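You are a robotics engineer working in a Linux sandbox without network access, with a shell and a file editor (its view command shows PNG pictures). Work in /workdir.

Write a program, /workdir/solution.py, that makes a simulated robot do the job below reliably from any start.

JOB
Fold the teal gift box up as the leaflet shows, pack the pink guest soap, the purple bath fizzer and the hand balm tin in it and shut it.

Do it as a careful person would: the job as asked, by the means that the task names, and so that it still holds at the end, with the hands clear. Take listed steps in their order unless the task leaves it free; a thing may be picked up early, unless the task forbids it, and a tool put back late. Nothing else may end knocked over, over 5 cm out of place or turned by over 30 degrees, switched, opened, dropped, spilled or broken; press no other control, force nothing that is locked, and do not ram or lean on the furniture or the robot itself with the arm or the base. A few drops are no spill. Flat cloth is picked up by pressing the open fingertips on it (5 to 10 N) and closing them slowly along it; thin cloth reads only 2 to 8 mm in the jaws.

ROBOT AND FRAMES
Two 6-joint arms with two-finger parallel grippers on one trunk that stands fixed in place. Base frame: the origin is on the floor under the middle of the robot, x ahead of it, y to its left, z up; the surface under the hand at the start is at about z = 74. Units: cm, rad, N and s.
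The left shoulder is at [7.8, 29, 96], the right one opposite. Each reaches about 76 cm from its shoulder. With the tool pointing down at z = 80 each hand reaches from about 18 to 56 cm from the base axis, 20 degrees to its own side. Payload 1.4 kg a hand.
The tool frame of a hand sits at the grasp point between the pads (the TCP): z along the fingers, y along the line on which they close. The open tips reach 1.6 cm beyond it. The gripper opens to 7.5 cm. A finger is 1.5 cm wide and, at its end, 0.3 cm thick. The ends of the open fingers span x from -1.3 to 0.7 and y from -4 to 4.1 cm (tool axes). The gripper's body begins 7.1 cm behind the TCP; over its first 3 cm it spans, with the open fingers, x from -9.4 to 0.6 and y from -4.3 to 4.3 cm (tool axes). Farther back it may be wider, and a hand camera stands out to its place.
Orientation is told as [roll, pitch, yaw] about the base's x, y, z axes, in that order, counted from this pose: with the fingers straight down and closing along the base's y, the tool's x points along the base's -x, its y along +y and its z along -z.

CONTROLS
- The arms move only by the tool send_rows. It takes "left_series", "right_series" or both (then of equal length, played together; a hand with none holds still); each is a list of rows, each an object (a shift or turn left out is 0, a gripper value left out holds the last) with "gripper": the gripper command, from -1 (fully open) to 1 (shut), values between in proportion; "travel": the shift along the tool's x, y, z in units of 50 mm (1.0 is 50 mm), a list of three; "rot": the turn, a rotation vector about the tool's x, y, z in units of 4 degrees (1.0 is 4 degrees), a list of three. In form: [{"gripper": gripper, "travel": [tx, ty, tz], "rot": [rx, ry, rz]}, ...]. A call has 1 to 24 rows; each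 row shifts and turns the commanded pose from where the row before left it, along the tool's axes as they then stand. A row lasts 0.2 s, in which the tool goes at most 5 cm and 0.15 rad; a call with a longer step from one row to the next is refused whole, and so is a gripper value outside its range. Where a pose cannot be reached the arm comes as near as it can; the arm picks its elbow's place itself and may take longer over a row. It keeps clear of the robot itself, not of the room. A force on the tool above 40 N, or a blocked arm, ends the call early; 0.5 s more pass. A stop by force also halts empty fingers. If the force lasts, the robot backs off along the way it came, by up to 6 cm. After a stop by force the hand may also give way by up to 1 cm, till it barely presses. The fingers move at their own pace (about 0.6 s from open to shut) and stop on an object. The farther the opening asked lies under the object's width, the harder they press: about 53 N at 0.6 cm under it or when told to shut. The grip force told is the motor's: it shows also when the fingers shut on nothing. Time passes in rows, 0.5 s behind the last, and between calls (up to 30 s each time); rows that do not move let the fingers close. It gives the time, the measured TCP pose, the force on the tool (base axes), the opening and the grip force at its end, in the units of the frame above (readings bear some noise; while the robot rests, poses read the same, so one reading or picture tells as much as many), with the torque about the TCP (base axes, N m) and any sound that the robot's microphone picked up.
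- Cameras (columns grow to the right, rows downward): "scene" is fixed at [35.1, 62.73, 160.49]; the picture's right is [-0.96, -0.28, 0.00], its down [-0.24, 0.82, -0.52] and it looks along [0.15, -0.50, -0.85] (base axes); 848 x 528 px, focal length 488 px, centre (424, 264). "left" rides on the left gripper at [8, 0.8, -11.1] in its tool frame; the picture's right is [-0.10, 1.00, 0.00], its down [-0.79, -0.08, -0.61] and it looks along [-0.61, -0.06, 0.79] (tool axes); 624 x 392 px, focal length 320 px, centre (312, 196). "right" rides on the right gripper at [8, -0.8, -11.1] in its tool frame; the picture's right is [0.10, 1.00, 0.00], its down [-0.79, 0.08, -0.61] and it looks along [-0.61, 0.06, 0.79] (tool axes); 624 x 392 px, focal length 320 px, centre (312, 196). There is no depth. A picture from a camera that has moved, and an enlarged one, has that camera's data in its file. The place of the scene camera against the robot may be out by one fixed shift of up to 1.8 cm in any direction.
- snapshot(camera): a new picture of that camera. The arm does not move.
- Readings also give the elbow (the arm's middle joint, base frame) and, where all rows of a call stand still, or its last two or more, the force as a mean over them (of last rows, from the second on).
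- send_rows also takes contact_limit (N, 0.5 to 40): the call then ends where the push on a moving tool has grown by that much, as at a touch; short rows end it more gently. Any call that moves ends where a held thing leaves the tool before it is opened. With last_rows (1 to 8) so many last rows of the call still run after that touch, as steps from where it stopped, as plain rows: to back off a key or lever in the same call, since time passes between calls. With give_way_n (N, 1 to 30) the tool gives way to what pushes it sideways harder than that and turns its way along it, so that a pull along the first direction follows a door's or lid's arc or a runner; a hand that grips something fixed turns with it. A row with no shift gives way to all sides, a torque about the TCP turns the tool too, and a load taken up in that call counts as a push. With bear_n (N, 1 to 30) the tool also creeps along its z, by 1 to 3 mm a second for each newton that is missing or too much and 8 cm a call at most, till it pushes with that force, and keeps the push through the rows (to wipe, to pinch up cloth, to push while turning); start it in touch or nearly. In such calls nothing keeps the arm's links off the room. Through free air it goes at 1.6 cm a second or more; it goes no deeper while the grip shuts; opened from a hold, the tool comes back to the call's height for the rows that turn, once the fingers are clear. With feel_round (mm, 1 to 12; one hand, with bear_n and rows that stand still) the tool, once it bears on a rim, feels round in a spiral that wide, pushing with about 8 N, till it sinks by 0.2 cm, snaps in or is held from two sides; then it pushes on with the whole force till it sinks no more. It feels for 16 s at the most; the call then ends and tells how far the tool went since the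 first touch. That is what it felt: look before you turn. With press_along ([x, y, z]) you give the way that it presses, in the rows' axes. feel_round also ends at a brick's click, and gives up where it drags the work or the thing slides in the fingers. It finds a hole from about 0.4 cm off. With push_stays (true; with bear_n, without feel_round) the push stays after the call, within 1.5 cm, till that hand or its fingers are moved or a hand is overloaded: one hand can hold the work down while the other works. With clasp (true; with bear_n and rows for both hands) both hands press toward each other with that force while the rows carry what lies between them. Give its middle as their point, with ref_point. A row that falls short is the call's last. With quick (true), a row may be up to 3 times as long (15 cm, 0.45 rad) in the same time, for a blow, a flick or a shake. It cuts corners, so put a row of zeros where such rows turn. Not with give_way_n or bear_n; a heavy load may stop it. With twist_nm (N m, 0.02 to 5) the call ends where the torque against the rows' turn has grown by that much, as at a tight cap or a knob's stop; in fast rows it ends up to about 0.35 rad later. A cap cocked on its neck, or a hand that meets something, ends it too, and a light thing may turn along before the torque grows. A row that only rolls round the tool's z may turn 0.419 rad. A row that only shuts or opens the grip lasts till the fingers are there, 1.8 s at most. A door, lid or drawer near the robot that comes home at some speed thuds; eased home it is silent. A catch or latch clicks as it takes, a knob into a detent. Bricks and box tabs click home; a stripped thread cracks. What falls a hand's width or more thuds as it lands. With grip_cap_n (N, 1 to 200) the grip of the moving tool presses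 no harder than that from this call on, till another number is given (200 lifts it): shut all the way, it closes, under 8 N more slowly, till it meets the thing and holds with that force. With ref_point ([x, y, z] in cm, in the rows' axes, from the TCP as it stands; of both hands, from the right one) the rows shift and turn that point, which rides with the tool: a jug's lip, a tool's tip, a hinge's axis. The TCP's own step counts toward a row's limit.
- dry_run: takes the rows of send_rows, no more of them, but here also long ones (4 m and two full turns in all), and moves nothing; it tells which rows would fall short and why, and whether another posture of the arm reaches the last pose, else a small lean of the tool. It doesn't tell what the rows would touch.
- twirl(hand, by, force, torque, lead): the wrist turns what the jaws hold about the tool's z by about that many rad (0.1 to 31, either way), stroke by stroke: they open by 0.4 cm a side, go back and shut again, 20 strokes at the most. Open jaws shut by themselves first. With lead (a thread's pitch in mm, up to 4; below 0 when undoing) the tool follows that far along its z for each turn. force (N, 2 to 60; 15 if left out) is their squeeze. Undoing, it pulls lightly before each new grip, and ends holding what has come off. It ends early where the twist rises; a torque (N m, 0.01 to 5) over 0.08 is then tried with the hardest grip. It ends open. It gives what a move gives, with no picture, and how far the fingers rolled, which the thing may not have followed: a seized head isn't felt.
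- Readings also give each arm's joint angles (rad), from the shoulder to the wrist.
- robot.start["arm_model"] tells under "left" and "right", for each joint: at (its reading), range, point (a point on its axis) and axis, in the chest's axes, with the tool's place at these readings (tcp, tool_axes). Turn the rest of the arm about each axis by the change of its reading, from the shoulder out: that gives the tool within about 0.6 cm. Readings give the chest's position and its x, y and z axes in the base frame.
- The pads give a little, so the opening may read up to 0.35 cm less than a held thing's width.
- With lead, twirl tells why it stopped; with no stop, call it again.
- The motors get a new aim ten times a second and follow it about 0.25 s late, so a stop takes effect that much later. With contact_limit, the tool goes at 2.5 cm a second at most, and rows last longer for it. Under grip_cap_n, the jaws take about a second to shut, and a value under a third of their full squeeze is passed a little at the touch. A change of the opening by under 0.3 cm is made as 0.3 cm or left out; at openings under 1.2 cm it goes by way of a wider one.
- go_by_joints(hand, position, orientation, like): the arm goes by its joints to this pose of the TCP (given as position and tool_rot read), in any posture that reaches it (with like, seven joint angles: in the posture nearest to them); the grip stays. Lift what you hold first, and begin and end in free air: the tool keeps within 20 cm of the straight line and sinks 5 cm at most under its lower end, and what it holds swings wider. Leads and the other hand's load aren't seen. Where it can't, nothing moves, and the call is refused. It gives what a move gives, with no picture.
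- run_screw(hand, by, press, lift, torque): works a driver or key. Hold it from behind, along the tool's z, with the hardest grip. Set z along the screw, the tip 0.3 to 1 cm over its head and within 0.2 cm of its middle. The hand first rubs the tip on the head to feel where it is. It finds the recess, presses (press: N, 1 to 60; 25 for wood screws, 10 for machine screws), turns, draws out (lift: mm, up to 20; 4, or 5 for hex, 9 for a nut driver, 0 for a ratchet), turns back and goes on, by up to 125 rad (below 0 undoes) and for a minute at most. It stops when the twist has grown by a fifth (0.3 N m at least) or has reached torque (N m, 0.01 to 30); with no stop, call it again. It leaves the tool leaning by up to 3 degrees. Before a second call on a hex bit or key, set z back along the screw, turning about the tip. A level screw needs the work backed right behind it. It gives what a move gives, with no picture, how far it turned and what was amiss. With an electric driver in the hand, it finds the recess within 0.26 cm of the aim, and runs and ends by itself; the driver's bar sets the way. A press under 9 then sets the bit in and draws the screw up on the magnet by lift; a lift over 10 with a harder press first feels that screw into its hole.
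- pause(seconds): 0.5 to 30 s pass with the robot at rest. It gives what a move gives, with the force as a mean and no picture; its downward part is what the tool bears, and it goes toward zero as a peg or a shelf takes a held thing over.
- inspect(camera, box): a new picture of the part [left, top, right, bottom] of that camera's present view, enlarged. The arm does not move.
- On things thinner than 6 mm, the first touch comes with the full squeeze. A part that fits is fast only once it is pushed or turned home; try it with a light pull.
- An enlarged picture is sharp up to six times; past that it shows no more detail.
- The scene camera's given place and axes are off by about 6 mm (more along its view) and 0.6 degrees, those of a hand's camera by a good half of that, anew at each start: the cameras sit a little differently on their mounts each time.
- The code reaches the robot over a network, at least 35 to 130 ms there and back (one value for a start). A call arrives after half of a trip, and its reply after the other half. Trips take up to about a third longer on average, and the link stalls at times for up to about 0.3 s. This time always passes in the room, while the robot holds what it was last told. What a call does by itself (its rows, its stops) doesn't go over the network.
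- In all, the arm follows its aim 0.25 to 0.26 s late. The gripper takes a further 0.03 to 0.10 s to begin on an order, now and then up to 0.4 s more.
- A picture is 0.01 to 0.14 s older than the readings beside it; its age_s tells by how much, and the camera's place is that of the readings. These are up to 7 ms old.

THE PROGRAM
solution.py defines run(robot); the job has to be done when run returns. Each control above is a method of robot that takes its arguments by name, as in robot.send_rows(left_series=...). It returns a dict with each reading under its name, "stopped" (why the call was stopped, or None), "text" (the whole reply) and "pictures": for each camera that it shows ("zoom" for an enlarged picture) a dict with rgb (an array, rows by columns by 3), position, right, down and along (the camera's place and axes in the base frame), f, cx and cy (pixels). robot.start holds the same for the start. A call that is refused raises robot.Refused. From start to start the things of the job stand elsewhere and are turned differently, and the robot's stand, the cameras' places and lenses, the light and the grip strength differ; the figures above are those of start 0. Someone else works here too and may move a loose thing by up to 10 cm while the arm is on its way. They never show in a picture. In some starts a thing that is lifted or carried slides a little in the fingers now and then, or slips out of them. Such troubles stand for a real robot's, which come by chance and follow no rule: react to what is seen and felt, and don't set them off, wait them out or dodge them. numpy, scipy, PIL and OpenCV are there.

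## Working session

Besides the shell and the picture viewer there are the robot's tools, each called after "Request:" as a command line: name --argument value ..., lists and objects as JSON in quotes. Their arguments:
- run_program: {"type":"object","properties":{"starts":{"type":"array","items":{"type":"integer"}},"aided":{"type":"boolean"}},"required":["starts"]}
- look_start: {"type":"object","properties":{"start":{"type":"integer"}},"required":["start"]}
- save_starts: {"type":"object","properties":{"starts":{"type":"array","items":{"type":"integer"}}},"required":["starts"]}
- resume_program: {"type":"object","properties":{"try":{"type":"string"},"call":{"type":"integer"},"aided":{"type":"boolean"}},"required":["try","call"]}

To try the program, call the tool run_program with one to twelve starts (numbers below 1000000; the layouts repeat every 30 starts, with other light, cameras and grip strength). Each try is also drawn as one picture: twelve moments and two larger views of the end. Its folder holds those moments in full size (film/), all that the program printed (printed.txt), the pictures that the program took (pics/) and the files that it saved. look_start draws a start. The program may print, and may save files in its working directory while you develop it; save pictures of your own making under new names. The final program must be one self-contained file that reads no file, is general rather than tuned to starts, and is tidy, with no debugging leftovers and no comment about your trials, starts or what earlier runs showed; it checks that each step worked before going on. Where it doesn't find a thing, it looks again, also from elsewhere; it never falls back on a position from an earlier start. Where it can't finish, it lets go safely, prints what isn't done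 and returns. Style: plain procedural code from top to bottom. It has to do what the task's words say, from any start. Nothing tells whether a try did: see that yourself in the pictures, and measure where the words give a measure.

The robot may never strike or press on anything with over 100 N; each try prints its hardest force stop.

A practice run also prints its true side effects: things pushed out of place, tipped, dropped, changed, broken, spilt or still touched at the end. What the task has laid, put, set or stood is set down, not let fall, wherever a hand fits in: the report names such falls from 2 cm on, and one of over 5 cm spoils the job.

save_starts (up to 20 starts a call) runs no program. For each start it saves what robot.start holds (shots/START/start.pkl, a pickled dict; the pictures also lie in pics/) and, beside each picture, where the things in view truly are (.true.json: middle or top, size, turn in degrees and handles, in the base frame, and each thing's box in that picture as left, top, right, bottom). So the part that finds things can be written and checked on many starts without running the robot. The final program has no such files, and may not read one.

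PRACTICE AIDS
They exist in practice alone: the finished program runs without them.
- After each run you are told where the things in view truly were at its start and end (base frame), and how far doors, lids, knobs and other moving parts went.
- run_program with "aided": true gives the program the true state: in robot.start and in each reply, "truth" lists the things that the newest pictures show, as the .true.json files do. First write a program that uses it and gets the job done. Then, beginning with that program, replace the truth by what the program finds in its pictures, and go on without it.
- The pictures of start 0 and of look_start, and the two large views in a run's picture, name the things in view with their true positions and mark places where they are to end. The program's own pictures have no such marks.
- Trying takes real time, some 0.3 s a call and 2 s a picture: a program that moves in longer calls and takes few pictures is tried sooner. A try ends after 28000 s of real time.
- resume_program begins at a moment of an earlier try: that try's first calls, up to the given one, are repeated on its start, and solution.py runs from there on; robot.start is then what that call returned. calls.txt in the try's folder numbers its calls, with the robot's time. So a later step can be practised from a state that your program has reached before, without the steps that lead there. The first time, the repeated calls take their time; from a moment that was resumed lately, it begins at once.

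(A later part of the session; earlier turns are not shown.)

```bash
cd /workdir; cat exph.py
```

```text
import pickle
np.set_printoptions(precision=2,suppress=True,linewidth=200)
LOG=open('log.txt','w')
def log(*a): print(*a,file=LOG,flush=True)
SHORT={'left side':'side-','right side':'side+','left front ear':'fe-','right front ear':'fe+','left back ear':'be-','right back ear':'be+','front wall':'front','wall top':'top','inner wall':'inner','back wall':'back','lid':'lid','left lid wing':'wing-','right lid wing':'wing+','lid flap':'flap'}
class Count:
    def __init__(s,robot,n=0): s.r=robot; s.n=n; s.start=robot.start; s.Refused=robot.Refused; s.truth={}; s.note(robot.start)
    def note(s,r):
        for t in r.get('truth',[]): s.truth[t['name']]=t
        for l in r.get('text','').split('\n'):
            if any(w in l.lower() for w in ('click','thud','sound','heard','crack')): log('  SOUND',l[:200])
    def __getattr__(s,k):
        f=getattr(s.r,k)
        def g(**kw):
            s.n+=1; r=f(**kw); s.note(r); return r
        return g
def save(rig,name):
    pickle.dump(({k:v for k,v in rig.items() if k!='robot'},rig['robot'].n,rig['robot'].truth),open(f'cp_{name}.pkl','wb')); log('CP',name,'call',rig['robot'].n,'t',rig['reply']['time_s'])
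def restore(robot,run,name):
    rig,n,truth=pickle.load(open(f'/workdir/runs/{run}/cp_{name}.pkl','rb')); rig.setdefault('mount',{c:np.zeros(6) for c in HANDS+('scene',)}); rig.setdefault('cast',{}); rig['robot']=Count(robot,n); rig['robot'].truth={**truth,**rig['robot'].truth}; rig['reply']=robot.start if 'left_position' in robot.start else rig['reply']
    return rig
def angs(rig): return {SHORT[t['name'][14:]]:t['now'] for t in rig['robot'].truth.values() if 'now' in t}
def ang(rig,n): return angs(rig)[n]
def boxnow(rig,off=(-.77,.31)):
    b=rig['robot'].truth['teal gift box']
    if 'off' in rig: return flat_pose(b['centre'][0]+rig['off'][0],b['centre'][1]+rig['off'][1],b['yaw']+rig['off'][2])
    return flat_pose(b['centre'][0]+off[0]*.96-off[1]*.29,b['centre'][1]+off[0]*.29+off[1]*.96,b['yaw'])
def st(rig,B,tag='',hands=HANDS):
    r=rig['reply']; s=f"{r['time_s']:.0f} {tag}"
    for h in hands:
        s+=f" {h[0].upper()}{apply(inv(B)@actual(rig,h),rig['tip'][h])} F{np.round(B[:3,:3].T@felt(rig,h),1)}"
    b=rig['robot'].truth['teal gift box']; D=inv(B)@boxnow(rig)
    s+=f" box{D[:2,3].round(1)} {yaw_of(D):.0f} t{b['tilt']}"
    A=angs(rig); old=rig.get('old',{})
    s+=' '+' '.join(f"{k}={v:.1f}" for k,v in A.items() if abs(v-old.get(k,0))>.25); rig['old']={k:(v if abs(v-old.get(k,0))>.25 else old.get(k,0)) for k,v in A.items()}
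    log(s)
def zoom(rig,P,half=60):
    sc=rig['scene']; uv=pixels(sc,apply(inv(camera_pose(sc)),np.array([P])))[0]
    rig['robot'].inspect(camera='scene',box=[int(uv[0]-half*1.6),int(uv[1]-half),int(uv[0]+half*1.6),int(uv[1]+half)])
def begin18(robot):
    rig=connect(robot); rig['robot']=Count(robot); rig['scene']=robot.start['pictures']['scene']
    rig['dq']={'left':np.radians([-0.76,1.26,-0.39,2.69,1.25,7.1]),'right':np.radians([0.09,-0.29,1.57,-0.81,-1.15,-5.56])}
    return rig,flat_pose(41.6,11.6,16.8)@pose(None,(-.77,.31,0))
def swing(R,lean,toward): return turn(cross(heading(toward),UP)*np.radians(lean))@R
def lowtip(R,y=0): return np.array([-.55*np.sign(R[2,0]),y,1.6])
def W(B,p,R,F=(0,0,0),tip=TIP,w=None): return (B@tool_at(p,R,tip),B[:3,:3]@np.array(F,float),w)
def P(T,w=None): return (T,NO_PUSH,w)
def tipnow(rig,B,h): return apply(inv(B)@actual(rig,h),rig['tip'][h])
def away(rig,h):
    s=1 if h=='left' else -1
    transit(rig,{h:P(tool_at((36,s*30,92),aim(180,15,0)))})
def hold(rig,B,h,at,R,n=20,z=.3,zt=11):
    tip=rig['tip'][h]=lowtip(R)
    transit(rig,{h:W(B,(*at,z+1.5),R,tip=tip,w=0)},zt)
    glide(rig,{h:[W(B,(*at,z),R,tip=tip),W(B,(*at,z),R,(0,0,-n),tip)]},.8); st(rig,B,'press',[h])
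def arc(rig,B,h,c,o,w,r,R,a0,a1,f0,f1,step=1.0):
    path=[]
    for a in np.linspace(a0,a1,int(abs(a1-a0)/12)+2)[1:]:
        t=np.radians(a); d=o*np.cos(t)+w*np.sin(t); n=w*np.cos(t)-o*np.sin(t)
        path.append(W(B,c+d*r-n*.13,R,n*(f0+(f1-f0)*(a-a0)/(a1-a0)),rig['tip'][h]))
    glide(rig,{h:path},step)
    p=tipnow(rig,B,h)-c
    st(rig,B,f'arc{a1} at{np.degrees(np.arctan2(p@w,p@o))%360:.0f} r{np.hypot(p@w,p@o):.1f}',[h])
def catch(rig,B,h,edge,out,R,w,push):
    o=heading(out); e=np.array([*edge,.13]); s=np.sign(R[:,1]@o)
    tip=rig['tip'][h]=lowtip(R,w/2*s)
    V=lambda p,F=(0,0,0): W(B,p,R,F,tip,w)
    transit(rig,{h:V(e+o*1.8+UP*1.5)},8)
    glide(rig,{h:[V(e+o*1.8-UP*.3),V(e+o*1.8-UP*.3,(0,0,-3))]},1)
    p=tipnow(rig,B,h); q=e-o*1.2; q[2]=p[2]
    glide(rig,{h:[V(p,-2.5*UP-2*o),V(q,-2.5*UP-2.5*o)]},.8); p=tipnow(rig,B,h); st(rig,B,'slide',[h])
    glide(rig,{h:[V(p,-push*o-1.5*UP)]},.8); st(rig,B,'in',[h])
    return tipnow(rig,B,h)
def tilt(rig,B,h,edge,out,R,top=25,L=24.55,push=4.5,w=7.5):
    o=heading(out); cc=catch(rig,B,h,edge,out,R,w,push)-o*L
    def way(a,f):
        t=np.radians(a); d=o*np.cos(t)+UP*np.sin(t); n=UP*np.cos(t)-o*np.sin(t)
        return W(B,cc+d*L,R,n*f-d*push,rig['tip'][h])
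    glide(rig,{h:[way(1,.5),way(5,.8),way(15,1.2),way(top,1.2)]},1); st(rig,B,'tilt',[h])
    glide(rig,{h:[way(15,.6),way(4,0)]},1.5); st(rig,B,'down',[h])
    glide(rig,{h:[W(B,tipnow(rig,B,h)+o*1.5,R,tip=rig['tip'][h])]},1); st(rig,B,'off',[h])
def fold(rig,B,h,c,out,L,R,w=4,push=5,lift_n=1.,r=4.1,w1=2.5,a0=0):
    o=heading(out); s=np.sign(R[:,1]@o); cc=catch(rig,B,h,np.array(c)+o[:2]*L,out,R,w,push)-o*L
    def way(a):
        t=np.radians(a); d=o*np.cos(t)+UP*np.sin(t); n=UP*np.cos(t)-o*np.sin(t); k=np.clip((a-35)/45,0,1); ww=w+k*(w1-w)
        return W(B,cc+d*(L+k*(r-L)),R,n*lift_n*min(.3+a*.25,4.5-k*1)-d*push*np.clip((60-a)/40,0,1),lowtip(R,ww/2*s),ww)
    for aa in ((5,10,15,20),(30,35),(50,60,70,80)):
        glide(rig,{h:[way(a) for a in aa]},.6)
        if aa[-1]==80: rig['tip'][h]=lowtip(R,w1/2*s)
        st(rig,B,f'up{aa[-1]}',[h])
    return cc+UP*.13
LONG={'fe-':'front ear-','fe+':'front ear+','be-':'back ear-','be+':'back ear+'}
def folds(rig): return {LONG.get(k,k):v for k,v in angs(rig).items()}
def pinch_pose(folds,name,point,into,camera):
    z=np.array([*heading(into)[:2],0]); x=cross(UP,z); x*=np.sign(x[:2]@camera)
    return panel_poses(folds)[name]@pose(np.stack([x,cross(z,x),z],1),(*point,THICK/2))
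def back_off(T,d): return T@pose(None,(0,0,-d))
def grip(rig,h,w,cap=None,rows=1):
    T,F,_=aimed(rig,h); rig['aim'][h]=(T,F,w)
    send(rig,{h:[(rig['command'][h],w)]*rows},**({'grip_cap_n':cap} if cap else {}))
    log('  grip',h,rig['reply'][h+'_grip_width'],rig['reply'][h+'_gripper_force'])
def see(rig): rig['robot'].snapshot(camera='scene')
def drag_by_wall(rig,B,B2,h,v=4):
    G=pinch_pose({'side-':ang(rig,'side-')},'side-',(-14.5,v),0,(0,1 if h=='left' else -1)); rig['tip'][h]=TIP
    transit(rig,{h:P(back_off(B@G,4),4)},8); glide(rig,{h:[P(B@G)]},1.5); grip(rig,h,0,25); st(rig,B,'pinched',[h])
    glide(rig,{h:[P(blend(B,B2,t)@G) for t in np.linspace(0,1,5)]},1.2); st(rig,B2,'dragged',[h])
    grip(rig,h,3); glide(rig,{h:[P(back_off(B2@G,4))]},2); st(rig,B2,'left',[h])
def twist_ear(rig,B,h,s,e,tops,lean=15,a0=0,side=86):
    sg='+-'[s<0]; name=('front' if e<0 else 'back')+' ear'+sg; rig['tip'][h]=TIP; S=ang(rig,'side'+sg)
    def G(a,S): return B@(pinch_pose({'side+':S,name:a},name,(14.4,e*10.9),180+e*lean,(0,e)) if s>0 else pinch_pose({'side-':S,name:a},name,(-14.4,e*10.9),0,(0,-e)))
    T=G(a0,side); T[:3,3]=G(0,S)[:3,3]
    transit(rig,{h:P(back_off(T,4),4)},8); glide(rig,{h:[P(T)]},1.5); st(rig,B,'around',[h]); grip(rig,h,0,20); st(rig,B,'pinched',[h])
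    a=a0
    for top in tops:
        glide(rig,{h:[P(G(x,side)) for x in np.linspace(a,top,int(abs(top-a)/15)+2)]},1.5); st(rig,B,f'to{top}',[h]); a=top
    grip(rig,h,3); glide(rig,{h:[P(back_off(G(a,side),4))]},2); st(rig,B,'left',[h])

def look(rig,B,tag='look',half=80): see(rig); zoom(rig,apply(B,(0,-3,2)),half); st(rig,B,tag,[])
def tilt_by_wall(rig,B,h,crease_v,top,v=4):
    G=pinch_pose({'side-':80},'side-',(-14.4,v),0,(0,1 if h=='left' else -1)); rig['tip'][h]=TIP
    transit(rig,{h:P(back_off(B@G,4),4)},8); glide(rig,{h:[P(B@G)]},1.5); grip(rig,h,0,25); st(rig,B,'pinched',[h])
    def way(a,f=2): return (B@about(np.array([0,crease_v,.13]),np.radians([-np.sign(crease_v)*a,0,0]))@G,UP*f,None)
    glide(rig,{h:[way(a) for a in np.linspace(0,top,5)]},1.5); st(rig,B,'tilted',[h])
    glide(rig,{h:[way(a,0) for a in np.linspace(top,0,5)]},1.5); st(rig,B,'down',[h])
    grip(rig,h,3); glide(rig,{h:[P(back_off(B@G,4))]},2); st(rig,B,'left',[h])
def crush(rig,B,h,c,out,R,goal=160,r=4.3):
    o=heading(out); arc(rig,B,h,c,o,UP,r,R,70,138,0,5)
    for f in (12,17,21,25,29):
        p=tipnow(rig,B,h)-c; a=np.degrees(np.arctan2(p@UP,p@o))
        if a>goal: break
        t=np.radians(a+5); n=unit(UP*np.cos(t)-o*np.sin(t)-.3*UP)
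        glide(rig,{h:[W(B,c+r*(o*np.cos(t)+UP*np.sin(t)),R,n*f,rig['tip'][h])]},.8); st(rig,B,f'force{f} from{a:.0f}',[h])
    arc(rig,B,h,c,o,UP,r,R,150,140,3,3); arc(rig,B,h,c,o,UP,r,R,140,75,2,0)
def twist_ear(rig,B,h,s,e,tops,lean=15,a0=None,side=86):
    sg='+-'[s<0]; name=('front' if e<0 else 'back')+' ear'+sg; rig['tip'][h]=TIP; S=ang(rig,'side'+sg); A=folds(rig)[name]
    def G(a,S): return B@(pinch_pose({'side+':S,name:a},name,(14.4,e*10.9),180+e*lean,(0,e)) if s>0 else pinch_pose({'side-':S,name:a},name,(-14.4,e*10.9),0,(0,-e)))
    for a0 in np.arange(A,A+90,4):
        T=G(a0,side); T[:3,3]=G(A,S)[:3,3]
        if best_joints(rig,h,back_off(T,2))[1]<.3: break
    log('  ear',name,A,a0)
    transit(rig,{h:P(back_off(T,4),4.5)},8); glide(rig,{h:[P(T)]},1.5); st(rig,B,'around',[h]); grip(rig,h,0,20); st(rig,B,'pinched',[h])
    a=a0
    for top in tops:
        glide(rig,{h:[P(G(x,side)) for x in np.linspace(a,top,int(abs(top-a)/15)+2)]},1.5); st(rig,B,f'to{top}',[h]); a=top
    grip(rig,h,2.5); glide(rig,{h:[P(back_off(G(a,side),4))]},2); st(rig,B,'left',[h])
def tilt_by_wall(rig,B,h,crease_v,top,v=5.5):
    G=pinch_pose({'side-':85},'side-',(-14.4,v),-22,(0,1)); rig['tip'][h]=TIP
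    transit(rig,{h:P(back_off(B@G,4),4)},8); glide(rig,{h:[P(B@G)]},1.5); grip(rig,h,0,25); st(rig,B,'pinched',[h])
    def way(a,f=2): return (B@about(np.array([0,crease_v,.13]),np.radians([-np.sign(crease_v)*a,0,0]))@G,UP*f,None)
    glide(rig,{h:[way(a) for a in np.linspace(0,top,5)]},1.5); st(rig,B,'tilted',[h])
    glide(rig,{h:[way(a,0) for a in np.linspace(top,0,5)]},1.5); st(rig,B,'down',[h])
    grip(rig,h,3); glide(rig,{h:[P(back_off(B@G,4))]},2); st(rig,B,'left',[h])
def retreat(rig,h,d=6): glide(rig,{h:[P(back_off(actual(rig,h),.5)),P(back_off(actual(rig,h),d))]},2.5)
def under(rig,B,h,edge,out,R,depth=1.5):
    o=heading(out); e=np.array([*edge,0]); tip=rig['tip'][h]=TIP
    V=lambda p,F=(0,0,0): W(B,p,R,F,tip,0)
    glide(rig,{h:[V(e+o*2+UP*2),V(e+o*2),V(e+o*2,(0,0,-2.5))]},1)
    p=tipnow(rig,B,h); q=e-o*depth; q[2]=p[2]
    glide(rig,{h:[V(p,-2*UP-2*o),V(q,-2*UP-2*o)]},.8); st(rig,B,'under',[h])


def begin(robot):
    rig=connect(Count(robot)); p=rig['scene']=dict(robot.start['pictures']['scene']); C=camera_pose(p)
    p['cast']=rig['cast']['scene']=colour_cast(p,C); B,sc=find_blank(p,C); log('scene',B[:2,3],yaw_of(B),sc,p['cast'])
    B=survey(rig,B); b=rig['robot'].truth['teal gift box']
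    rig['off']=np.r_[B[:2,3]-b['centre'][:2],yaw_of(B)-b['yaw']]
    log('box',B[:2,3],yaw_of(B),'off',rig['off'],'t',rig['reply']['time_s'])
    return rig,B
def rise(rig,h,d=5): glide(rig,{h:[P(actual(rig,h)),P(pose(None,(0,0,d))@actual(rig,h))]},2)
ITEMS={'soap':'pink guest soap','fizzer':'purple bath fizzer','tin':'hand balm tin'}
def move_item(rig,name,to,yaw_to=None,z_to=0,h='right'):
    see(rig); t=rig['robot'].truth[ITEMS[name]]; at=np.r_[np.array(t['centre'][:2])+rig['off'][:2],TABLE+.5]; rig['tip'][h]=TIP
    best=None
    for lean in (0,12,24,36):
        for face in ([t['yaw'],t['yaw']+180] if name=='soap' else [180,200,160,220]):
            for tw in (0,180):
                T=tool_at(at,aim(face,lean,face+tw)); q,m=best_joints(rig,h,T)
                f2=face if yaw_to is None else face+wrap(2*(yaw_to-t['yaw']))/2
                T2=tool_at((*to,TABLE+.55+z_to),aim(f2,lean,f2+tw)); q2,m2=best_joints(rig,h,T2)
                if best is None and m<.1 and m2<.1 and min(q[2],q2[2])>.8: best=(T,T2)
    T,T2=best; up=pose(None,(0,0,4))
    transit(rig,{h:P(up@T,7.5)},8); glide(rig,{h:[P(T)]},1.5); grip(rig,h,0,15)
    transit(rig,{h:P(up@T2)},8); glide(rig,{h:[P(T2)]},1.5); grip(rig,h,6.5); glide(rig,{h:[P(up@up@T2)]},3)
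def twist_ear(rig,B,h,s,e,tops,side=88):
    sg='+-'[s<0]; name=('front' if e<0 else 'back')+' ear'+sg; rig['tip'][h]=TIP; S=ang(rig,'side'+sg); A=folds(rig)[name]
    def G(a,S): return B@pinch_pose({'side'+sg:S,name:a},name,((14.85,e*12.1) if s>0 else (-14.4,e*10.9)),90+s*90+(e*6 if s>0 else 0),(0,e*s))
    for a0 in np.arange(A,A+90,4):
        T=G(a0,side); T[:3,3]=G(A,S)[:3,3]
        if best_joints(rig,h,back_off(T,2))[1]<.3: break
    log('  ear',name,A,a0)
    transit(rig,{h:P(back_off(T,4),4.5)},8); glide(rig,{h:[P(T)]},1.5); grip(rig,h,0,20); st(rig,B,'pinched',[h])
    a=a0
    for top in tops:
        glide(rig,{h:[P(G(x,side)) for x in np.linspace(a,top,int(abs(top-a)/15)+2)]},1.5); st(rig,B,f'to{top}',[h]); a=top
    grip(rig,h,2.5); glide(rig,{h:[P(back_off(G(a,side),4))]},2); st(rig,B,'left',[h])

def tilt_by_wall(rig,B,h,crease_v,top,v=4):
    G=pinch_pose({'side-':87},'side-',(-14.4,v),-15 if h=='left' else 15,(0,SIDE[h])); rig['tip'][h]=TIP
    transit(rig,{h:P(back_off(B@G,4),3)},8); glide(rig,{h:[P(B@G)]},1.5); grip(rig,h,0,25); st(rig,B,'pinched',[h])
    def way(a,f=2): return (B@about(np.array([0,crease_v,.13]),np.radians([-np.sign(crease_v)*a,0,0]))@G,UP*f,None)
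    glide(rig,{h:[way(a) for a in np.linspace(0,top,5)]},1.5); st(rig,B,'tilted',[h])
    glide(rig,{h:[way(a,0) for a in np.linspace(top,0,5)]},1.5); st(rig,B,'down',[h])
    grip(rig,h,3); glide(rig,{h:[P(back_off(B@G,4))]},2); st(rig,B,'left',[h])

def crush2(rig,B,h,c,out,R,r=3.5,fs=(7,10,14,20)):
    o=heading(out); arc(rig,B,h,c,o,UP,r,R,80,138,4,6)
    for f in fs:
        p=tipnow(rig,B,h)-c; a=np.degrees(np.arctan2(p@UP,p@o))%360
        t=np.radians(min(a+15,175)); n=unit(UP*np.cos(t)-o*np.sin(t)-.3*UP)
        glide(rig,{h:[W(B,c+r*(o*np.cos(t)+UP*np.sin(t)),R,n*f,rig['tip'][h])]},.8); st(rig,B,f'force{f} from{a:.0f}',[h])
    arc(rig,B,h,c,o,UP,r,R,170,150,3,3); arc(rig,B,h,c,o,UP,r,R,150,80,2,0)
def front_grip(u=0): return tool_at((u,-7.8,3.8),aim(180,10,0))
def grip_side(rig,B,h,s,v=3,lean=25):
    sg='+-'[s<0]; G=pinch_pose({'side'+sg:90},'side'+sg,(14.4*s,v),90+90*s+s*lean*SIDE[h],(0,SIDE[h])); rig['tip'][h]=TIP
    transit(rig,{h:P(back_off(B@G,4),4)},8); glide(rig,{h:[P(B@G)]},1.5); grip(rig,h,0,25); return G
def tip_over(rig,B,h,G,name,top):
    p=PANELS[name]
    def way(a,f=.8): return (B@about(p['crease'],p['axis']*np.radians(-a))@G,UP*f,None)
    ok=glide(rig,{h:[way(a) for a in np.linspace(0,top,5)]},2.5); st(rig,B,'tilted',[h])
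    return ok and glide(rig,{h:[way(a,0) for a in np.linspace(top,0,5)]},2.5)
def let_go(rig,h,w=3,d=4):
    grip(rig,h,w); glide(rig,{h:[P(back_off(aimed(rig,h)[0],d))]},2)
def resync(rig,h):
    arm=rig['arm'][h]; q=solve_joints(arm,rig['command'][h],read_joints(rig['reply'],h))[0]; seen=[]; w=rig['width'][h]
    for s in (1,-1):
        send(rig,{h:[(forward(arm,q+s*.04)[0],w)]*2+[(forward(arm,q)[0],w)]}); seen.append(read_pose(rig['reply'],h))
    C=blend(*seen,.5); D=inv(rig['command'][h])@C; log('  resync',h,D[:3,3],np.degrees(turn_vec(D[:3,:3]))); rig['command'][h]=C; rig['aim'].pop(h,None)
def crush3(rig,B,h,c,out,R,r=3.5,top=176,f=8):
    o=heading(out); arc(rig,B,h,c,o,UP,r,R,80,138,4,6); arc(rig,B,h,c,o,UP,r,R,138,top,6,f)
    arc(rig,B,h,c,o,UP,r,R,170,150,3,3); arc(rig,B,h,c,o,UP,r,R,150,80,2,0)
def stand_tray(rig,B,top=92):
    h='right'; R=aim(180,30,90); rig['tip'][h]=TIP; c=np.array([0,8.15,.13])
    def way(a,f,push,L=16.9):
        t=np.radians(a+11.6); d=np.array([0,-np.cos(t),np.sin(t)]); n=np.array([0,np.sin(t),np.cos(t)])
        return W(B,c+L*d,R,n*f-d*push,w=0)
    transit(rig,{h:way(0,0,0,19)},8); glide(rig,{h:[way(0,0,0),way(0,.5,5)]},1); st(rig,B,'touch',[h])
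    for aa in ((5,15,30),(45,60),(75,top)):
        glide(rig,{h:[way(a,1.7,5) for a in aa]},1.5); st(rig,B,f'up{aa[-1]}',[h])
    glide(rig,{h:[way(70,.5,3),way(50,0,2),way(48,0,0,19)]},1.5); st(rig,B,'off',[h])
def pack_item(rig,B,name,to,h='right'):
    see(rig); t=rig['robot'].truth[ITEMS[name]]; at=np.r_[np.array(t['centre'][:2])+rig['off'][:2],TABLE+.6]; rig['tip'][h]=TIP
    face=180+wrap(2*t['yaw'])/2 if name=='soap' else 180
    T=tool_at(at,aim(face,15,face+180)); T2=B@tool_at((*to,.95),aim(180,15,0)); up=pose(None,(0,0,4))
    transit(rig,{h:P(up@T,7.5)},8); glide(rig,{h:[P(T)]},1.5); grip(rig,h,0,15); w=rig['reply'][h+'_grip_width']
    transit(rig,{h:P(up@up@T2)},8); glide(rig,{h:[P(T2)]},1.5); grip(rig,h,w+1); glide(rig,{h:[P(up@up@T2)]},3)
    see(rig); t=rig['robot'].truth[ITEMS[name]]; st(rig,B,f"packed {apply(inv(B),np.r_[np.array(t['centre'][:2])+rig['off'][:2],t['centre'][2]])}",[])
```

```bash
cd /workdir; for r in 039_start48 040_start48 042_start48 044_start48 047_start48 052_start48 053_start48 054_start48 055_start48 057_start48; do echo "=== $r"; awk '/^def run\(robot\)/{p=1} p' runs/$r/solution.py; done; ls runs | tail -30
```

```text
=== 039_start48
def run(robot):
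    rig,B=begin(robot); save(rig,'cal')
    transit(rig,{'right':W(B,(-6,-10,14),aim(240,20,40),w=0)}); transit(rig,{'left':W(B,(12,14,14),aim(110,20,300),w=7.5)})
    see(rig)
    Rf=swing(aim(90,25,270),8,180); Rn=swing(aim(270,30,90),8,0)
    hold(rig,B,'right',(-11.5,-1),aim(270,20,90),12)
    tilt(rig,B,'left',(14.9,2),0,Rf,30)
    rise(rig,'right'); st(rig,B,'free',[]); B=boxnow(rig)
    hold(rig,B,'left',(11.5,1),aim(90,20,270),12)
    tilt(rig,B,'right',(-14.9,-2),180,Rn,30)
    rise(rig,'left'); st(rig,B,'free',[]); B=boxnow(rig); save(rig,'tilted')
    hold(rig,B,'left',(3,2),swing(aim(90,35,270),20,180))
    R=swing(aim(270,30,90),15,0)
    c=fold(rig,B,'right',(-9.65,-3),180,5.25,R)
    crush(rig,B,'right',c,180,R)
    away(rig,'left'); B=boxnow(rig)
    hold(rig,B,'right',(-2,1),swing(aim(270,20,90),30,0))
    R=swing(aim(90,25,270),10,180)
    c=fold(rig,B,'left',(9.65,3),0,5.25,R,w=7)
    crush(rig,B,'left',c,0,R); save(rig,'sides')
=== 040_start48
def run(robot):
    rig=restore(robot,'039_start48','sides'); B=boxnow(rig)
    park(rig,'right'); park(rig,'left')
    move_item(rig,'soap',(33,-34),0); move_item(rig,'fizzer',(43,-35)); park(rig,'right')
    drag_by_wall(rig,B,flat_pose(40,0,0),'left'); see(rig); B=boxnow(rig); log(B[:3,3],yaw_of(B))
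    save(rig,'dragged')
    hold(rig,B,'left',(0,17),aim(90,35,270),10)
    twist_ear(rig,B,'right',-1,-1,(160,90)); B=boxnow(rig)
    twist_ear(rig,B,'right',1,-1,(160,90))
    park(rig,'left'); B=boxnow(rig)
    hold(rig,B,'right',(0,-16.5),aim(270,35,90),12)
    twist_ear(rig,B,'left',1,1,(160,90)); B=boxnow(rig)
    twist_ear(rig,B,'left',-1,1,(160,90))
    save(rig,'ears')
    look(rig,B)
=== 042_start48
def run(robot):
    rig=restore(robot,'040_start48','ears'); B=boxnow(rig); h='right'
    twist_ear(rig,B,'left',1,1,(160,90)); B=boxnow(rig)
    rise(rig,'right'); park(rig,'right')
    hold(rig,B,'left',(0,17),aim(90,35,270),10)
    twist_ear(rig,B,'right',1,-1,(160,90)); B=boxnow(rig)
    save(rig,'ears')
    hold(rig,B,h,(1,-11.3),aim(270,42,90),18)
    tilt_by_wall(rig,B,'left',-8.15,38)
    R=swing(aim(180,25,90),8,0); retreat(rig,h); rig['tip'][h]=TIP
    transit(rig,{h:W(B,(-2,-22,6),R,w=0)}); rig['robot'].snapshot(camera='right'); st(rig,B,'seen',[h]); B=boxnow(rig)
    hold(rig,B,'left',(2,2),aim(90,40,270),22)
    under(rig,B,h,(-2,-19.1),270,R)
    c=np.array([-2,-8.15,.13])
    for a0,a1 in ((0,40),(40,80)):
        arc(rig,B,h,c,heading(270),UP,9.3,R,a0,a1,2,2)
    if ang(rig,'front')<50: return
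    R=aim(180,14,0); s=np.sign(R[1,1]); p=tipnow(rig,B,h)
    glide(rig,{h:[W(B,p,R,(0,2,0))]},1)
    tip=rig['tip'][h]=lowtip(R,4.0*s)
    glide(rig,{h:[W(B,p+(0,.3,0),R,(0,2,0),tip,7.5)]},.6); st(rig,B,'opened',[h])
    save(rig,'front')
    c=np.array([-2,-8.15,5.43])
    for a0,a1,f in ((-10,25,5),(25,55,7),(55,70,7)):
        arc(rig,B,h,c,UP,heading(90),3.8,R,a0,a1,f,f)
    save(rig,'over')
    retreat(rig,'left',12); st(rig,B,'alone',[h])
    for a0,a1,f in ((70,85,8),(85,100,9),(100,115,9),(115,130,8)):
        arc(rig,B,h,c,UP,heading(90),3.8,R,a0,a1,f,f)
    save(rig,'down'); rig['robot'].snapshot(camera='right')
    p=tipnow(rig,B,h)
    for wd,z,f in ((5,2.6,6),(3.5,2,5),(2,1.8,3),(1.2,1.8,2)):
        rig['tip'][h]=lowtip(R,(wd/2+.1)*s)
        glide(rig,{h:[W(B,(-2,min(p[1],-8.3+wd),z),R,(0,0,-f),rig['tip'][h],wd)]*2},.6); st(rig,B,f'close{wd} {rig["reply"]["right_grip_width"]} {rig["reply"]["right_gripper_force"]}',[h])
    grip(rig,h,0,30); st(rig,B,'shut',[h]); save(rig,'shut')
    rig['robot'].snapshot(camera='right')
    grip(rig,h,2); st(rig,B,'open',[h])
=== 044_start48
def run(robot):
    rig=restore(robot,'042_start48','over'); B=boxnow(rig); h='right'
    R=aim(180,14,0); s=np.sign(R[1,1]); tip=rig['tip'][h]
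    retreat(rig,'left',12); park(rig,'left'); st(rig,B,'alone',[h])
    def way(b,f):
        r=3.5+1.0*max(b,0)/90; t=np.radians(b); v=-7.3+r*np.cos(t); wd=v+8.3+np.interp(b,(0,30),(1,0))
        return W(B,(-2.4,v,5.5-r*np.sin(t)),R,(0,0,-f),lowtip(R,wd/2*s),wd)
    for bs in (((-10,8),(5,9),(20,9)),((35,9),(50,9),(65,9)),((72,5),(72,0))):
        ws=[way(b,f) for b,f in bs]; w=ws[-1]; rig['tip'][h]=lowtip(R,w[2]/2*s)
        glide(rig,{h:ws},.5,grip_cap_n=55); st(rig,B,f'b{bs[-1]} w{w[2]:.1f} {rig["reply"]["right_grip_width"]} {rig["reply"]["right_gripper_force"]}',[h])
    save(rig,'down')
    p=tipnow(rig,B,h); rig['tip'][h]=lowtip(R)
    glide(rig,{h:[W(B,(p[0],-7.8,p[2]),R,tip=lowtip(R),w=0)]*3}); st(rig,B,f'shut {rig["reply"]["right_grip_width"]} {rig["reply"]["right_gripper_force"]}',[h]); save(rig,'shut')
    log(rig['reply']['text'][:600])
    rig['robot'].snapshot(camera='right')
    grip(rig,h,2); st(rig,B,'open',[h])
    if ang(rig,'inner')+ang(rig,'top')>172:
        retreat(rig,h,10); rig['robot'].snapshot(camera='right'); st(rig,B,'gone',[h]); save(rig,'tray')
=== 047_start48
def run(robot):
    rig=restore(robot,'044_start48','tray'); B=boxnow(rig); h='right'
    R=aim(180,14,0); tip=rig['tip'][h]=lowtip(R)
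    glide(rig,{h:[W(B,(-1,-7.8,7),R,tip=tip,w=3.5),W(B,(-1,-7.8,1.8),R,tip=tip,w=3.5)]},1.2); st(rig,B,'around',[h]); tab(rig)
    grip(rig,h,0,14,2); st(rig,B,f'cap',[h]); tab(rig)
    for f in (8,14,20,26):
        glide(rig,{h:[W(B,(-1,-7.8,1.3),R,(0,0,-f),tip)]*2},.8); st(rig,B,f'f{f}',[h]); tab(rig)
    if ang(rig,'top')<82:
        glide(rig,{h:[W(B,(-1,-7.8,.5),R,(0,0,-3),tip)]*2},.8)
        for cap in (8,6,4):
            grip(rig,h,0,cap,3); st(rig,B,f'cap{cap}',[h]); tab(rig)
    grip(rig,h,3); st(rig,B,'open',[h]); tab(rig); retreat(rig,h,10); rig['robot'].snapshot(camera='right'); st(rig,B,'gone',[h]); save(rig,'tray')
=== 052_start48
def run(robot):
    rig=restore(robot,'047_start48','tray'); B=boxnow(rig); h='right'
    B2=flat_pose(40,-9,5); G=grip_side(rig,B,h,-1,2,28)
    glide(rig,{h:[P(blend(B,B2,t)@G) for t in np.linspace(0,1,5)]},1.2); see(rig); st(rig,B2,'dragged',[h]); B=boxnow(rig)
    for name,at,R,s in (('flap',(0,30.7),aim(90,30,270),-1),('wing+',(11.2,24),swing(aim(90,30,270),10,180),-1),('wing-',(-11.2,24),swing(aim(90,25,270),10,0),1)):
        if s>0: let_go(rig,h); G=None
        hold(rig,B,'left',at,R,15)
        for _ in range(3):
            if G is None: see(rig); B=boxnow(rig); G=grip_side(rig,B,h,s,2,28)
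            if tip_over(rig,B,h,G,name,37): break
            G=None
        rise(rig,'left',3)
    let_go(rig,h); transit(rig,{'left':W(B,(0,38,12),aim(110,20,300),w=7.5)}); see(rig); st(rig,B,'free',[]); B=boxnow(rig); save(rig,'tilted')
    hold(rig,B,'right',(-1,19.2),aim(180,32,90),22)
    R=swing(aim(90,36,270),12,0)
    c=fold(rig,B,'left',(-9.2,25),180,4.4,R,w=7,r=3.5,lift_n=1.1,push=5.5)
    if ang(rig,'wing-')<40: return
    crush2(rig,B,'left',c,180,R)
    R=swing(aim(90,36,270),12,180)
    c=fold(rig,B,'left',(9.2,25),0,4.4,R,w=7,r=3.5,lift_n=1.1,push=5.5)
    if ang(rig,'wing+')<40: return
    crush2(rig,B,'left',c,0,R); save(rig,'wings')
    R=swing(aim(180,25,270),8,0)
    c=fold(rig,B,'left',(3,28.8),90,4.45,R,w=7,r=3.5,lift_n=1.3,push=6.5)
    if ang(rig,'flap')<40: return
    crush2(rig,B,'left',c,90,R); save(rig,'flap')
=== 053_start48
def run(robot):
    rig=restore(robot,'052_start48','tilted'); B=boxnow(rig)
    hold(rig,B,'left',(3,27.5),swing(aim(90,35,270),20,180))
    R=swing(aim(270,30,90),15,0)
    c=fold(rig,B,'right',(-9.2,23.5),180,4.4,R,w=4,r=3.5,lift_n=1.1,push=5.5)
    if ang(rig,'wing-')<40: return
    crush2(rig,B,'right',c,180,R)
    rise(rig,'left'); transit(rig,{'left':W(B,(8,38,12),aim(90,25,270),w=7.5)}); see(rig); st(rig,B,'free',[]); B=boxnow(rig); save(rig,'wing')
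    hold(rig,B,'right',(-1,19.2),aim(180,32,90),22)
    R=swing(aim(90,36,270),12,180)
    c=fold(rig,B,'left',(9.2,25),0,4.4,R,w=7,r=3.5,lift_n=1.1,push=5.5)
    if ang(rig,'wing+')<40: return
    crush2(rig,B,'left',c,0,R); save(rig,'wings')
    R=swing(aim(180,25,270),8,0)
    c=fold(rig,B,'left',(3,28.8),90,4.45,R,w=7,r=3.5,lift_n=1.3,push=6.5)
    if ang(rig,'flap')<40: return
    arc(rig,B,'left',c,heading(90),UP,3.5,R,80,125,5,6); arc(rig,B,'left',c,heading(90),UP,3.5,R,125,55,3,0); see(rig); st(rig,B,'free',[]); save(rig,'flap')
=== 054_start48
def run(robot):
    rig=restore(robot,'053_start48','wing'); B=boxnow(rig); resync(rig,'left')
    hold(rig,B,'right',(-1,19.2),aim(180,32,90),22)
    R=swing(aim(90,36,270),12,180)
    c=fold(rig,B,'left',(9.2,24.5),0,4.4,R,w=7,r=3.5,lift_n=1.1,push=5.5)
    if ang(rig,'wing+')<40: return
    crush3(rig,B,'left',c,0,R)
    R=swing(aim(180,25,270),8,0)
    c=fold(rig,B,'left',(3,28.8),90,4.45,R,w=7,r=3.5,lift_n=1.3,push=6.5)
    if ang(rig,'flap')<40: return
    arc(rig,B,'left',c,heading(90),UP,3.5,R,80,125,5,7); arc(rig,B,'left',c,heading(90),UP,3.5,R,125,55,3,0); see(rig); st(rig,B,'free',[])
    retreat(rig,'left',6); transit(rig,{'right':W(B,(0,-11,8),aim(180,30,90))},8); save(rig,'flap')
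    hold(rig,B,'left',(0,16),aim(90,35,270),20)
    stand_tray(rig,B); retreat(rig,'right',5); retreat(rig,'left',12); park(rig,'left'); see(rig); st(rig,B,'free',[]); save(rig,'stood')
    h='right'; G=pinch_pose({'side-':90},'side-',(-14.4,0),35,(0,-1)); a=ang(rig,'back')
    way=lambda a: B@about(np.array([0,8.15,.13]),np.radians([-a,0,0]))@G
    transit(rig,{h:P(back_off(way(a),4),4)},19); glide(rig,{h:[P(way(a))]},1.5); grip(rig,h,0,25)
    glide(rig,{h:[P(way(x)) for x in np.linspace(a,0,5)]},2); let_go(rig,h); see(rig); st(rig,B,'down',[]); save(rig,'back')
=== 055_start48
def run(robot):
    rig=restore(robot,'054_start48','back'); B=boxnow(rig)
    for name,to in (('soap',(0,3.2)),('fizzer',(-4.8,-2.6)),('tin',(4.8,-2.6))): pack_item(rig,B,name,to)
    B=boxnow(rig); save(rig,'packed')
    hold(rig,B,'right',(-1,-3),aim(180,28,90),15)
    h='left'; R=aim(180,45,270); rig['tip'][h]=TIP
    c=np.array([0,8.15,.13]); H=np.array([0,8.15,5.43]); o=heading(90)
    transit(rig,{h:W(B,(0,30,7),R,w=0)}); glide(rig,{h:[W(B,(0,25.3,6.4),R)]},1.5)
    arc(rig,B,h,c,o,UP,18.3,R,20,55,1,1.3,1.5)
    arc(rig,B,h,c,o,UP,16.5,R,55,70,1.5,1.5,1.5)
    arc(rig,B,h,c,o,UP,15.3,R,70,90,1.7,1.7,1.5)
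    arc(rig,B,h,H,o,UP,10,R,90,110,2.2,2.4,1.)
    arc(rig,B,h,H,o,UP,10,R,110,125,2.4,2.4,1.)
    save(rig,'half')
    arc(rig,B,h,H,o,UP,10,R,125,135,2.4,2.4,1.)
    retreat(rig,'right',8); glide(rig,{'right':[W(B,(0,-16,9),aim(180,50,90))]},2); rig['tip']['right']=TIP; robot.snapshot(camera='right'); rig['robot'].n+=1; see(rig); st(rig,B,'alone')
    arc(rig,B,h,H,o,UP,10,R,135,148,2.4,2.4,1.)
    arc(rig,B,h,H,o,UP,10,R,148,158,2.4,2.4,1.); rig['robot'].snapshot(camera='right'); see(rig); st(rig,B,'ajar'); save(rig,'ajar')
=== 057_start48
def run(robot):
    rig=restore(robot,'055_start48','ajar'); B=boxnow(rig)
    H=np.array([0,8.15,5.43]); RL=aim(180,45,270); RR=aim(180,25,90); V=heading(90)
    def d(a): return np.array([0,np.cos(np.radians(a)),np.sin(np.radians(a))])
    def lid(a,f,t=0,r=5.5): return W(B,H+r*d(90+a)+.45*d(a),RL,f*d(180+a)+t*d(90+a))
    def edge(a,p): return H+15.3*d(90+a)+4.45*d(90+a+p)
    def flap(a,p,f,low=1.): return W(B,edge(a,p)-.45*V-low*UP,RR,f*V)
    glide(rig,{'right':[W(B,(0,-12,3.5),aim(180,55,90)),W(B,(0,-8.4,3.5),aim(180,55,90))],'left':[lid(30,0,0,8.4),lid(10,0)]},1.5); st(rig,B,'back')
    glide(rig,{'right':[W(B,(0,-8.4,3.5),aim(180,55,90),V*1.5)],'left':[lid(30,2.5),lid(45,3.5),lid(62,4)]},.8); st(rig,B,'ajar')
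    glide(rig,{'right':[W(B,(0,-14,5),aim(180,45,90)),flap(62,20,0,3.5),flap(62,53,0)]},1.5); st(rig,B,'near'); B=boxnow(rig)
    for a,p,f,low in ((62,75,3,1),(62,95,4.5,1),(63,112,5.5,1),(67,110,5.5,1),(72,108,5.5,.9),(76,106,5,0),(80,104,4.5,-.7)):
        glide(rig,{'right':[flap(a,p,f,low)],'left':[lid(a,4+(a-62)*.3,f*.3)]},.8); st(rig,B,f'tuck{a},{p}')
    rig['robot'].snapshot(camera='right')
    if ang(rig,'flap')<90: return
    glide(rig,{'right':[W(B,(0,-8,8),RR),W(B,(0,-12,9),RR)]},1.5); st(rig,B,'off'); save(rig,'tucked')
    for a,f in ((85,10),(90,14),(90,20),(90,26)):
        glide(rig,{'left':[lid(a,f)]},.8); st(rig,B,f'shut{a},{f}',['left'])
    glide(rig,{'left':[lid(90,0),W(B,(0,14,16),RL)]}); st(rig,B,'free',[]); rig['robot'].pause(seconds=10); rig['robot'].snapshot(camera='right'); see(rig); st(rig,B,'later',[]); log(angs(rig))
033_start18
034_start18
035_start18
036_start18
037_start18
038_start18
038_start4
038_start48
038_start6
039_start4
039_start48
039_start6
040_start48
041_start48
042_start48
043_start48
044_start48
045_start48
046_start48
047_start48
048_start48
049_start0
050_start0
051_start48
052_start48
053_start48
054_start48
055_start48
056_start48
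057_start48
```

```bash
cd /workdir; cat mock.py clear.py dev.py t.py; nproc; free -g
```

```text
"""Kinematic stand-in for smoke tests: python3 mock.py START"""
import sys,os,pickle,copy,numpy as np,cv2,time
sys.path.insert(0,'/workdir'); os.makedirs('/tmp/mock',exist_ok=True); os.chdir('/tmp/mock')
import solution as S
from scipy.spatial.transform import Rotation
class Robot:
    class Refused(Exception): pass
    def __init__(s,n,start=None):
        import json
        s.start=pickle.load(open(f'/workdir/shots/{n}/start.pkl','rb')); th=[]
        for c in ['scene','left','right']: th+=json.load(open(f'/workdir/shots/{n}/pics/000_{c}.true.json'))['things']
        s.truth=list({t['name']:t for t in th}.values()); s.start['truth']=s.truth
        b={t['name']:t for t in th}['teal gift box']; s.B=S.flat_pose(*b['centre'][:2],b['yaw']); s.folds={}
        s.arm={h:S.make_arm(s.start,h) for h in S.HANDS}; s.q={h:S.read_joints(s.start,h) for h in S.HANDS}
        s.cmd={h:S.read_pose(s.start,h) for h in S.HANDS}; s.w={h:7.5 for h in S.HANDS}; s.t=0; s.qr=dict(s.q)
        s.M={h:S.inv(s.cmd[h])@S.camera_pose(s.start['pictures'][h]) for h in S.HANDS}
    def reply(s):
        r={'time_s':s.t,'stopped':None,'text':'','pictures':{},'truth':s.truth}
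        for h in S.HANDS:
            T=S.forward(s.arm[h],s.qr[h])[0]; r[h+'_position']=T[:3,3]; r[h+'_tool_rot']=Rotation.from_matrix(T[:3,:3]@np.diag([-1.,1,-1])).as_euler('xyz')
            r[h+'_joint angles']=np.insert(s.qr[h],2,0); r[h+'_grip_width']=max(s.w[h],.22); r[h+'_gripper_force']=0; r[h+'_force']=[0,0,0]
        return r
    def send_rows(s,left_series=None,right_series=None,**kw):
        import clear
        n=len(left_series or right_series); assert 1<=n<=24; g1=g2=99; short=0
        for k in range(n):
            for h,rows in (('left',left_series),('right',right_series)):
                if not rows: continue
                r=rows[k]; tr=np.array(r['travel'])*5; ro=np.radians(np.array(r['rot'])*4); assert np.linalg.norm(tr)<=5.001 and np.linalg.norm(ro)<=.1501,(tr,ro)
                s.cmd[h]=s.cmd[h]@S.pose(S.turn(ro),tr); s.w[h]=(1-r['gripper'])*3.75
                s.q[h],m=S.solve_joints(s.arm[h],s.cmd[h],s.q[h]); short=max(short,m)
            g1=min(g1,clear.links(S,s.arm,s.q))
        if getattr(s,'rig',None):
            T={h:S.aimed(s.rig,h)[0] for h in S.HANDS}; g2=clear.hands(S,T,s.w)
            for h in S.HANDS: s.qr[h]=S.solve_joints(s.arm[h],T[h],s.q[h])[0]-s.rig['dq'][h] if h in s.rig['aim'] else s.q[h]
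        else: s.qr=dict(s.q)
        if g1<2.5 or g2<2.5 or short>.5: print(f'mock t{s.t:.0f} links {g1:.1f} hands {g2:.1f} short {short:.1f}',' < '.join(f'{f.function}:{f.lineno}' for f in __import__('inspect').stack()[2:7] if 'solution' in f.filename and f.function not in ('send','glide')))
        for t in s.truth:
            if 'now' in t and 'NOW' in os.environ: t['now']=max(t['now'],float(os.environ['NOW']))
        s.t+=.55+.2*n; return s.reply()
    def pause(s,seconds): s.t+=seconds; return s.reply()
    def snapshot(s,camera):
        if 'MOVE' in os.environ:
            for t in s.truth:
                if t['name']=='teal gift box': x,y,a=eval(os.environ['MOVE']); t['centre']=[x,y,74.1]; t['yaw']=a
                if 'now' in t and 'NOW' in os.environ: t['now']=max(t['now'],float(os.environ['NOW']))
        p=dict(s.start['pictures'][camera]); s.t+=.1
        if camera!='scene':
            C=S.forward(s.arm[camera],s.qr[camera])[0]@s.M[camera]; p.update(position=C[:3,3],right=C[:3,0],down=C[:3,1],along=C[:3,2])
        C=S.camera_pose(p); im=np.zeros_like(p['rgb']); im[:]=(160,138,100)
        for n,T in S.panel_poses(s.folds).items():
            o=S.PANELS[n]['outline']; P=S.apply(S.inv(C)@s.B@T,np.c_[o,np.full(len(o),.13)])
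            if (P[:,2]>1).all(): cv2.fillPoly(im,[(S.pixels(p,P)*16).astype(np.int32)],(55,110,115),cv2.LINE_AA,4)
        if camera!='scene':
            for y in (-1,1):
                P=S.apply(S.inv(s.M[camera]),[(.55,y*(s.w[camera]/2+.15),1.6),(.55,y*s.w[camera]/2,-5),(.55,y*(s.w[camera]/2+2),-5)])
                cv2.fillPoly(im,[(S.pixels(p,P)*16).astype(np.int32)],(30,30,30),cv2.LINE_AA,4)
        p['rgb']=im; return {'pictures':{camera:p,'zoom':p},'text':'','time_s':s.t,'truth':s.truth}
    def inspect(s,camera,box): return s.snapshot(camera)
if __name__=='__main__':
    r=Robot(int(sys.argv[1])); t=time.time()
    if len(sys.argv)>2:
        rig=pickle.load(open(f'/workdir/runs/{sys.argv[2]}/cp_{sys.argv[3]}.pkl','rb')); r.truth=list(rig[2].values()); rig=rig[0]
        r.q={h:S.read_joints(rig['reply'],h) for h in S.HANDS}; r.cmd=dict(rig['command']); r.qr=dict(r.q); r.start={**r.start,**r.reply(),'pictures':r.start['pictures']}
    _send=S.send
    def send(rig,*a,**k):
        r.rig=rig; return _send(rig,*a,**k)
    S.send=send
    S.run(r); print('done',r.t,'cpu',time.time()-t); os.system("grep -E 'MISS|STOP' log.txt | head; tail -%s log.txt"%os.environ.get('N',3))
import numpy as np
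from scipy.spatial import cKDTree
src=open('/workdir/design.py').read(); exec(src[src.index('def hand_cloud'):src.index('CL={}')])
CL={}
def hc(w):
    w=round(w)
    if w not in CL: CL[w]=hand_cloud(w)
    return CL[w]
t=np.linspace(0,1,16)[:,None]
def seg(a,b): return a*(1-t)+b*t
def dd(a,b): return np.linalg.norm(a[:,None]-b[None],axis=-1).min()
def links(S,arm,q):
    """clearance by the checker's model (want >=2)"""
    T={};P={}
    for h in S.HANDS: T[h],P[h],_=S.forward(arm[h],q[h])
    part={h:np.vstack([seg(P[h][2],P[h][3]),seg(P[h][3],P[h][4]),seg(P[h][4],P[h][5])]) for h in S.HANDS}
    return min(dd(part['left'],part['right'])-11,*[dd(part[h],S.apply(T[S.other(h)],[(8,0,-12)]))-8 for h in S.HANDS])
def hands(S,T,w): return cKDTree(S.apply(T['left'],hc(w['left']))).query(S.apply(T['right'],hc(w['right'])))[0].min()
import json,glob,pickle,numpy as np,cv2
from PIL import Image
for _f in ['a_core','b_model','c_vis']:
    exec(compile(open(f'/workdir/src/{_f}.py').read(),_f,'exec'))
np.set_printoptions(precision=2,suppress=True,linewidth=170)
def load(f):
    p=json.load(open(f[:-4]+'.json')); p={k:(np.array(v) if isinstance(v,list) else v) for k,v in p.items()}; p['rgb']=np.array(Image.open(f).convert('RGB')); return p
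def true_box(things):
    T={t['name']:t for t in things}; b=T['teal gift box']
    # refine by pivots
    return flat_pose(b['centre'][0],b['centre'][1],b['yaw'])
def start_truth(s):
    th=[]
    for c in ['scene','left','right']: th+=json.load(open(f'/workdir/shots/{s}/pics/000_{c}.true.json'))['things']
    return th
def draw(p,view,folds={},col=(255,0,0),im=None):
    im=p['rgb'].copy() if im is None else im
    for n,T in panel_poses(folds).items():
        o=PANELS[n]['outline']; P=apply(view@T,np.c_[o,np.full(len(o),THICK/2)])
        if (P[:,2]<1).any(): continue
        cv2.polylines(im,[(pixels(p,P)*16).astype(np.int32)],True,col,1,cv2.LINE_AA,4)
    return im
from dev import *
rows=[]
for name in ('pink guest soap','purple bath fizzer','hand balm tin'):
    tiles=[]
    for s in range(20):
        for c in ('right','left'):
            for t in json.load(open(f'shots/{s}/pics/000_{c}.true.json'))['things']:
                if t['name']==name:
                    l,tp,r,b=t['box']; im=np.array(Image.open(f'shots/{s}/pics/000_{c}.png').convert('RGB'))
                    cx,cy=(l+r)//2,(tp+b)//2
                    if 35<cx<589 and 35<cy<357 and len(tiles)<12:
                        P=im[cy-35:cy+35,cx-35:cx+35]; L=np.log(cv2.GaussianBlur(im.astype(np.float32),(0,0),.8)+6); ch=L[...,1:]-L[...,:1]
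                        m=(ch[...,1]<-.25)&(L[...,0]>np.percentile(L[...,0],50)); wood=np.median(ch[m],axis=0)
                        if name[0]=='h': print(s,c,wood,np.exp(np.median(L[m],axis=0)).round(),'finger',np.median(ch[-25:-5,250:380],axis=(0,1))-wood,np.exp(np.percentile(L[-25:-5,250:380,1],90)).round())
                        d=ch[cy-35:cy+35,cx-35:cx+35]-wood
                        f1=d[...,0]-.33*d[...,1]
                        g=lambda a: np.repeat(np.clip(a,0,255).astype(np.uint8)[...,None],3,2)
                        tiles.append(cv2.resize(np.vstack([P,g(128+f1*500),g(60+d[...,1]*200)]),None,fx=1.8,fy=1.8))
    while len(tiles)<12: tiles.append(tiles[0]*0)
    rows.append(np.hstack(tiles))
Image.fromarray(np.vstack(rows)).save('a.png')
for s in range(20):
    st=pickle.load(open(f'shots/{s}/start.pkl','rb')); print(s,np.round(st['left_position']),np.round(st['right_position']),end='; ')
2
               total        used        free      shared  buff/cache   available
Mem:               3           0           3           0           0           3
Swap:              0           0           0
```

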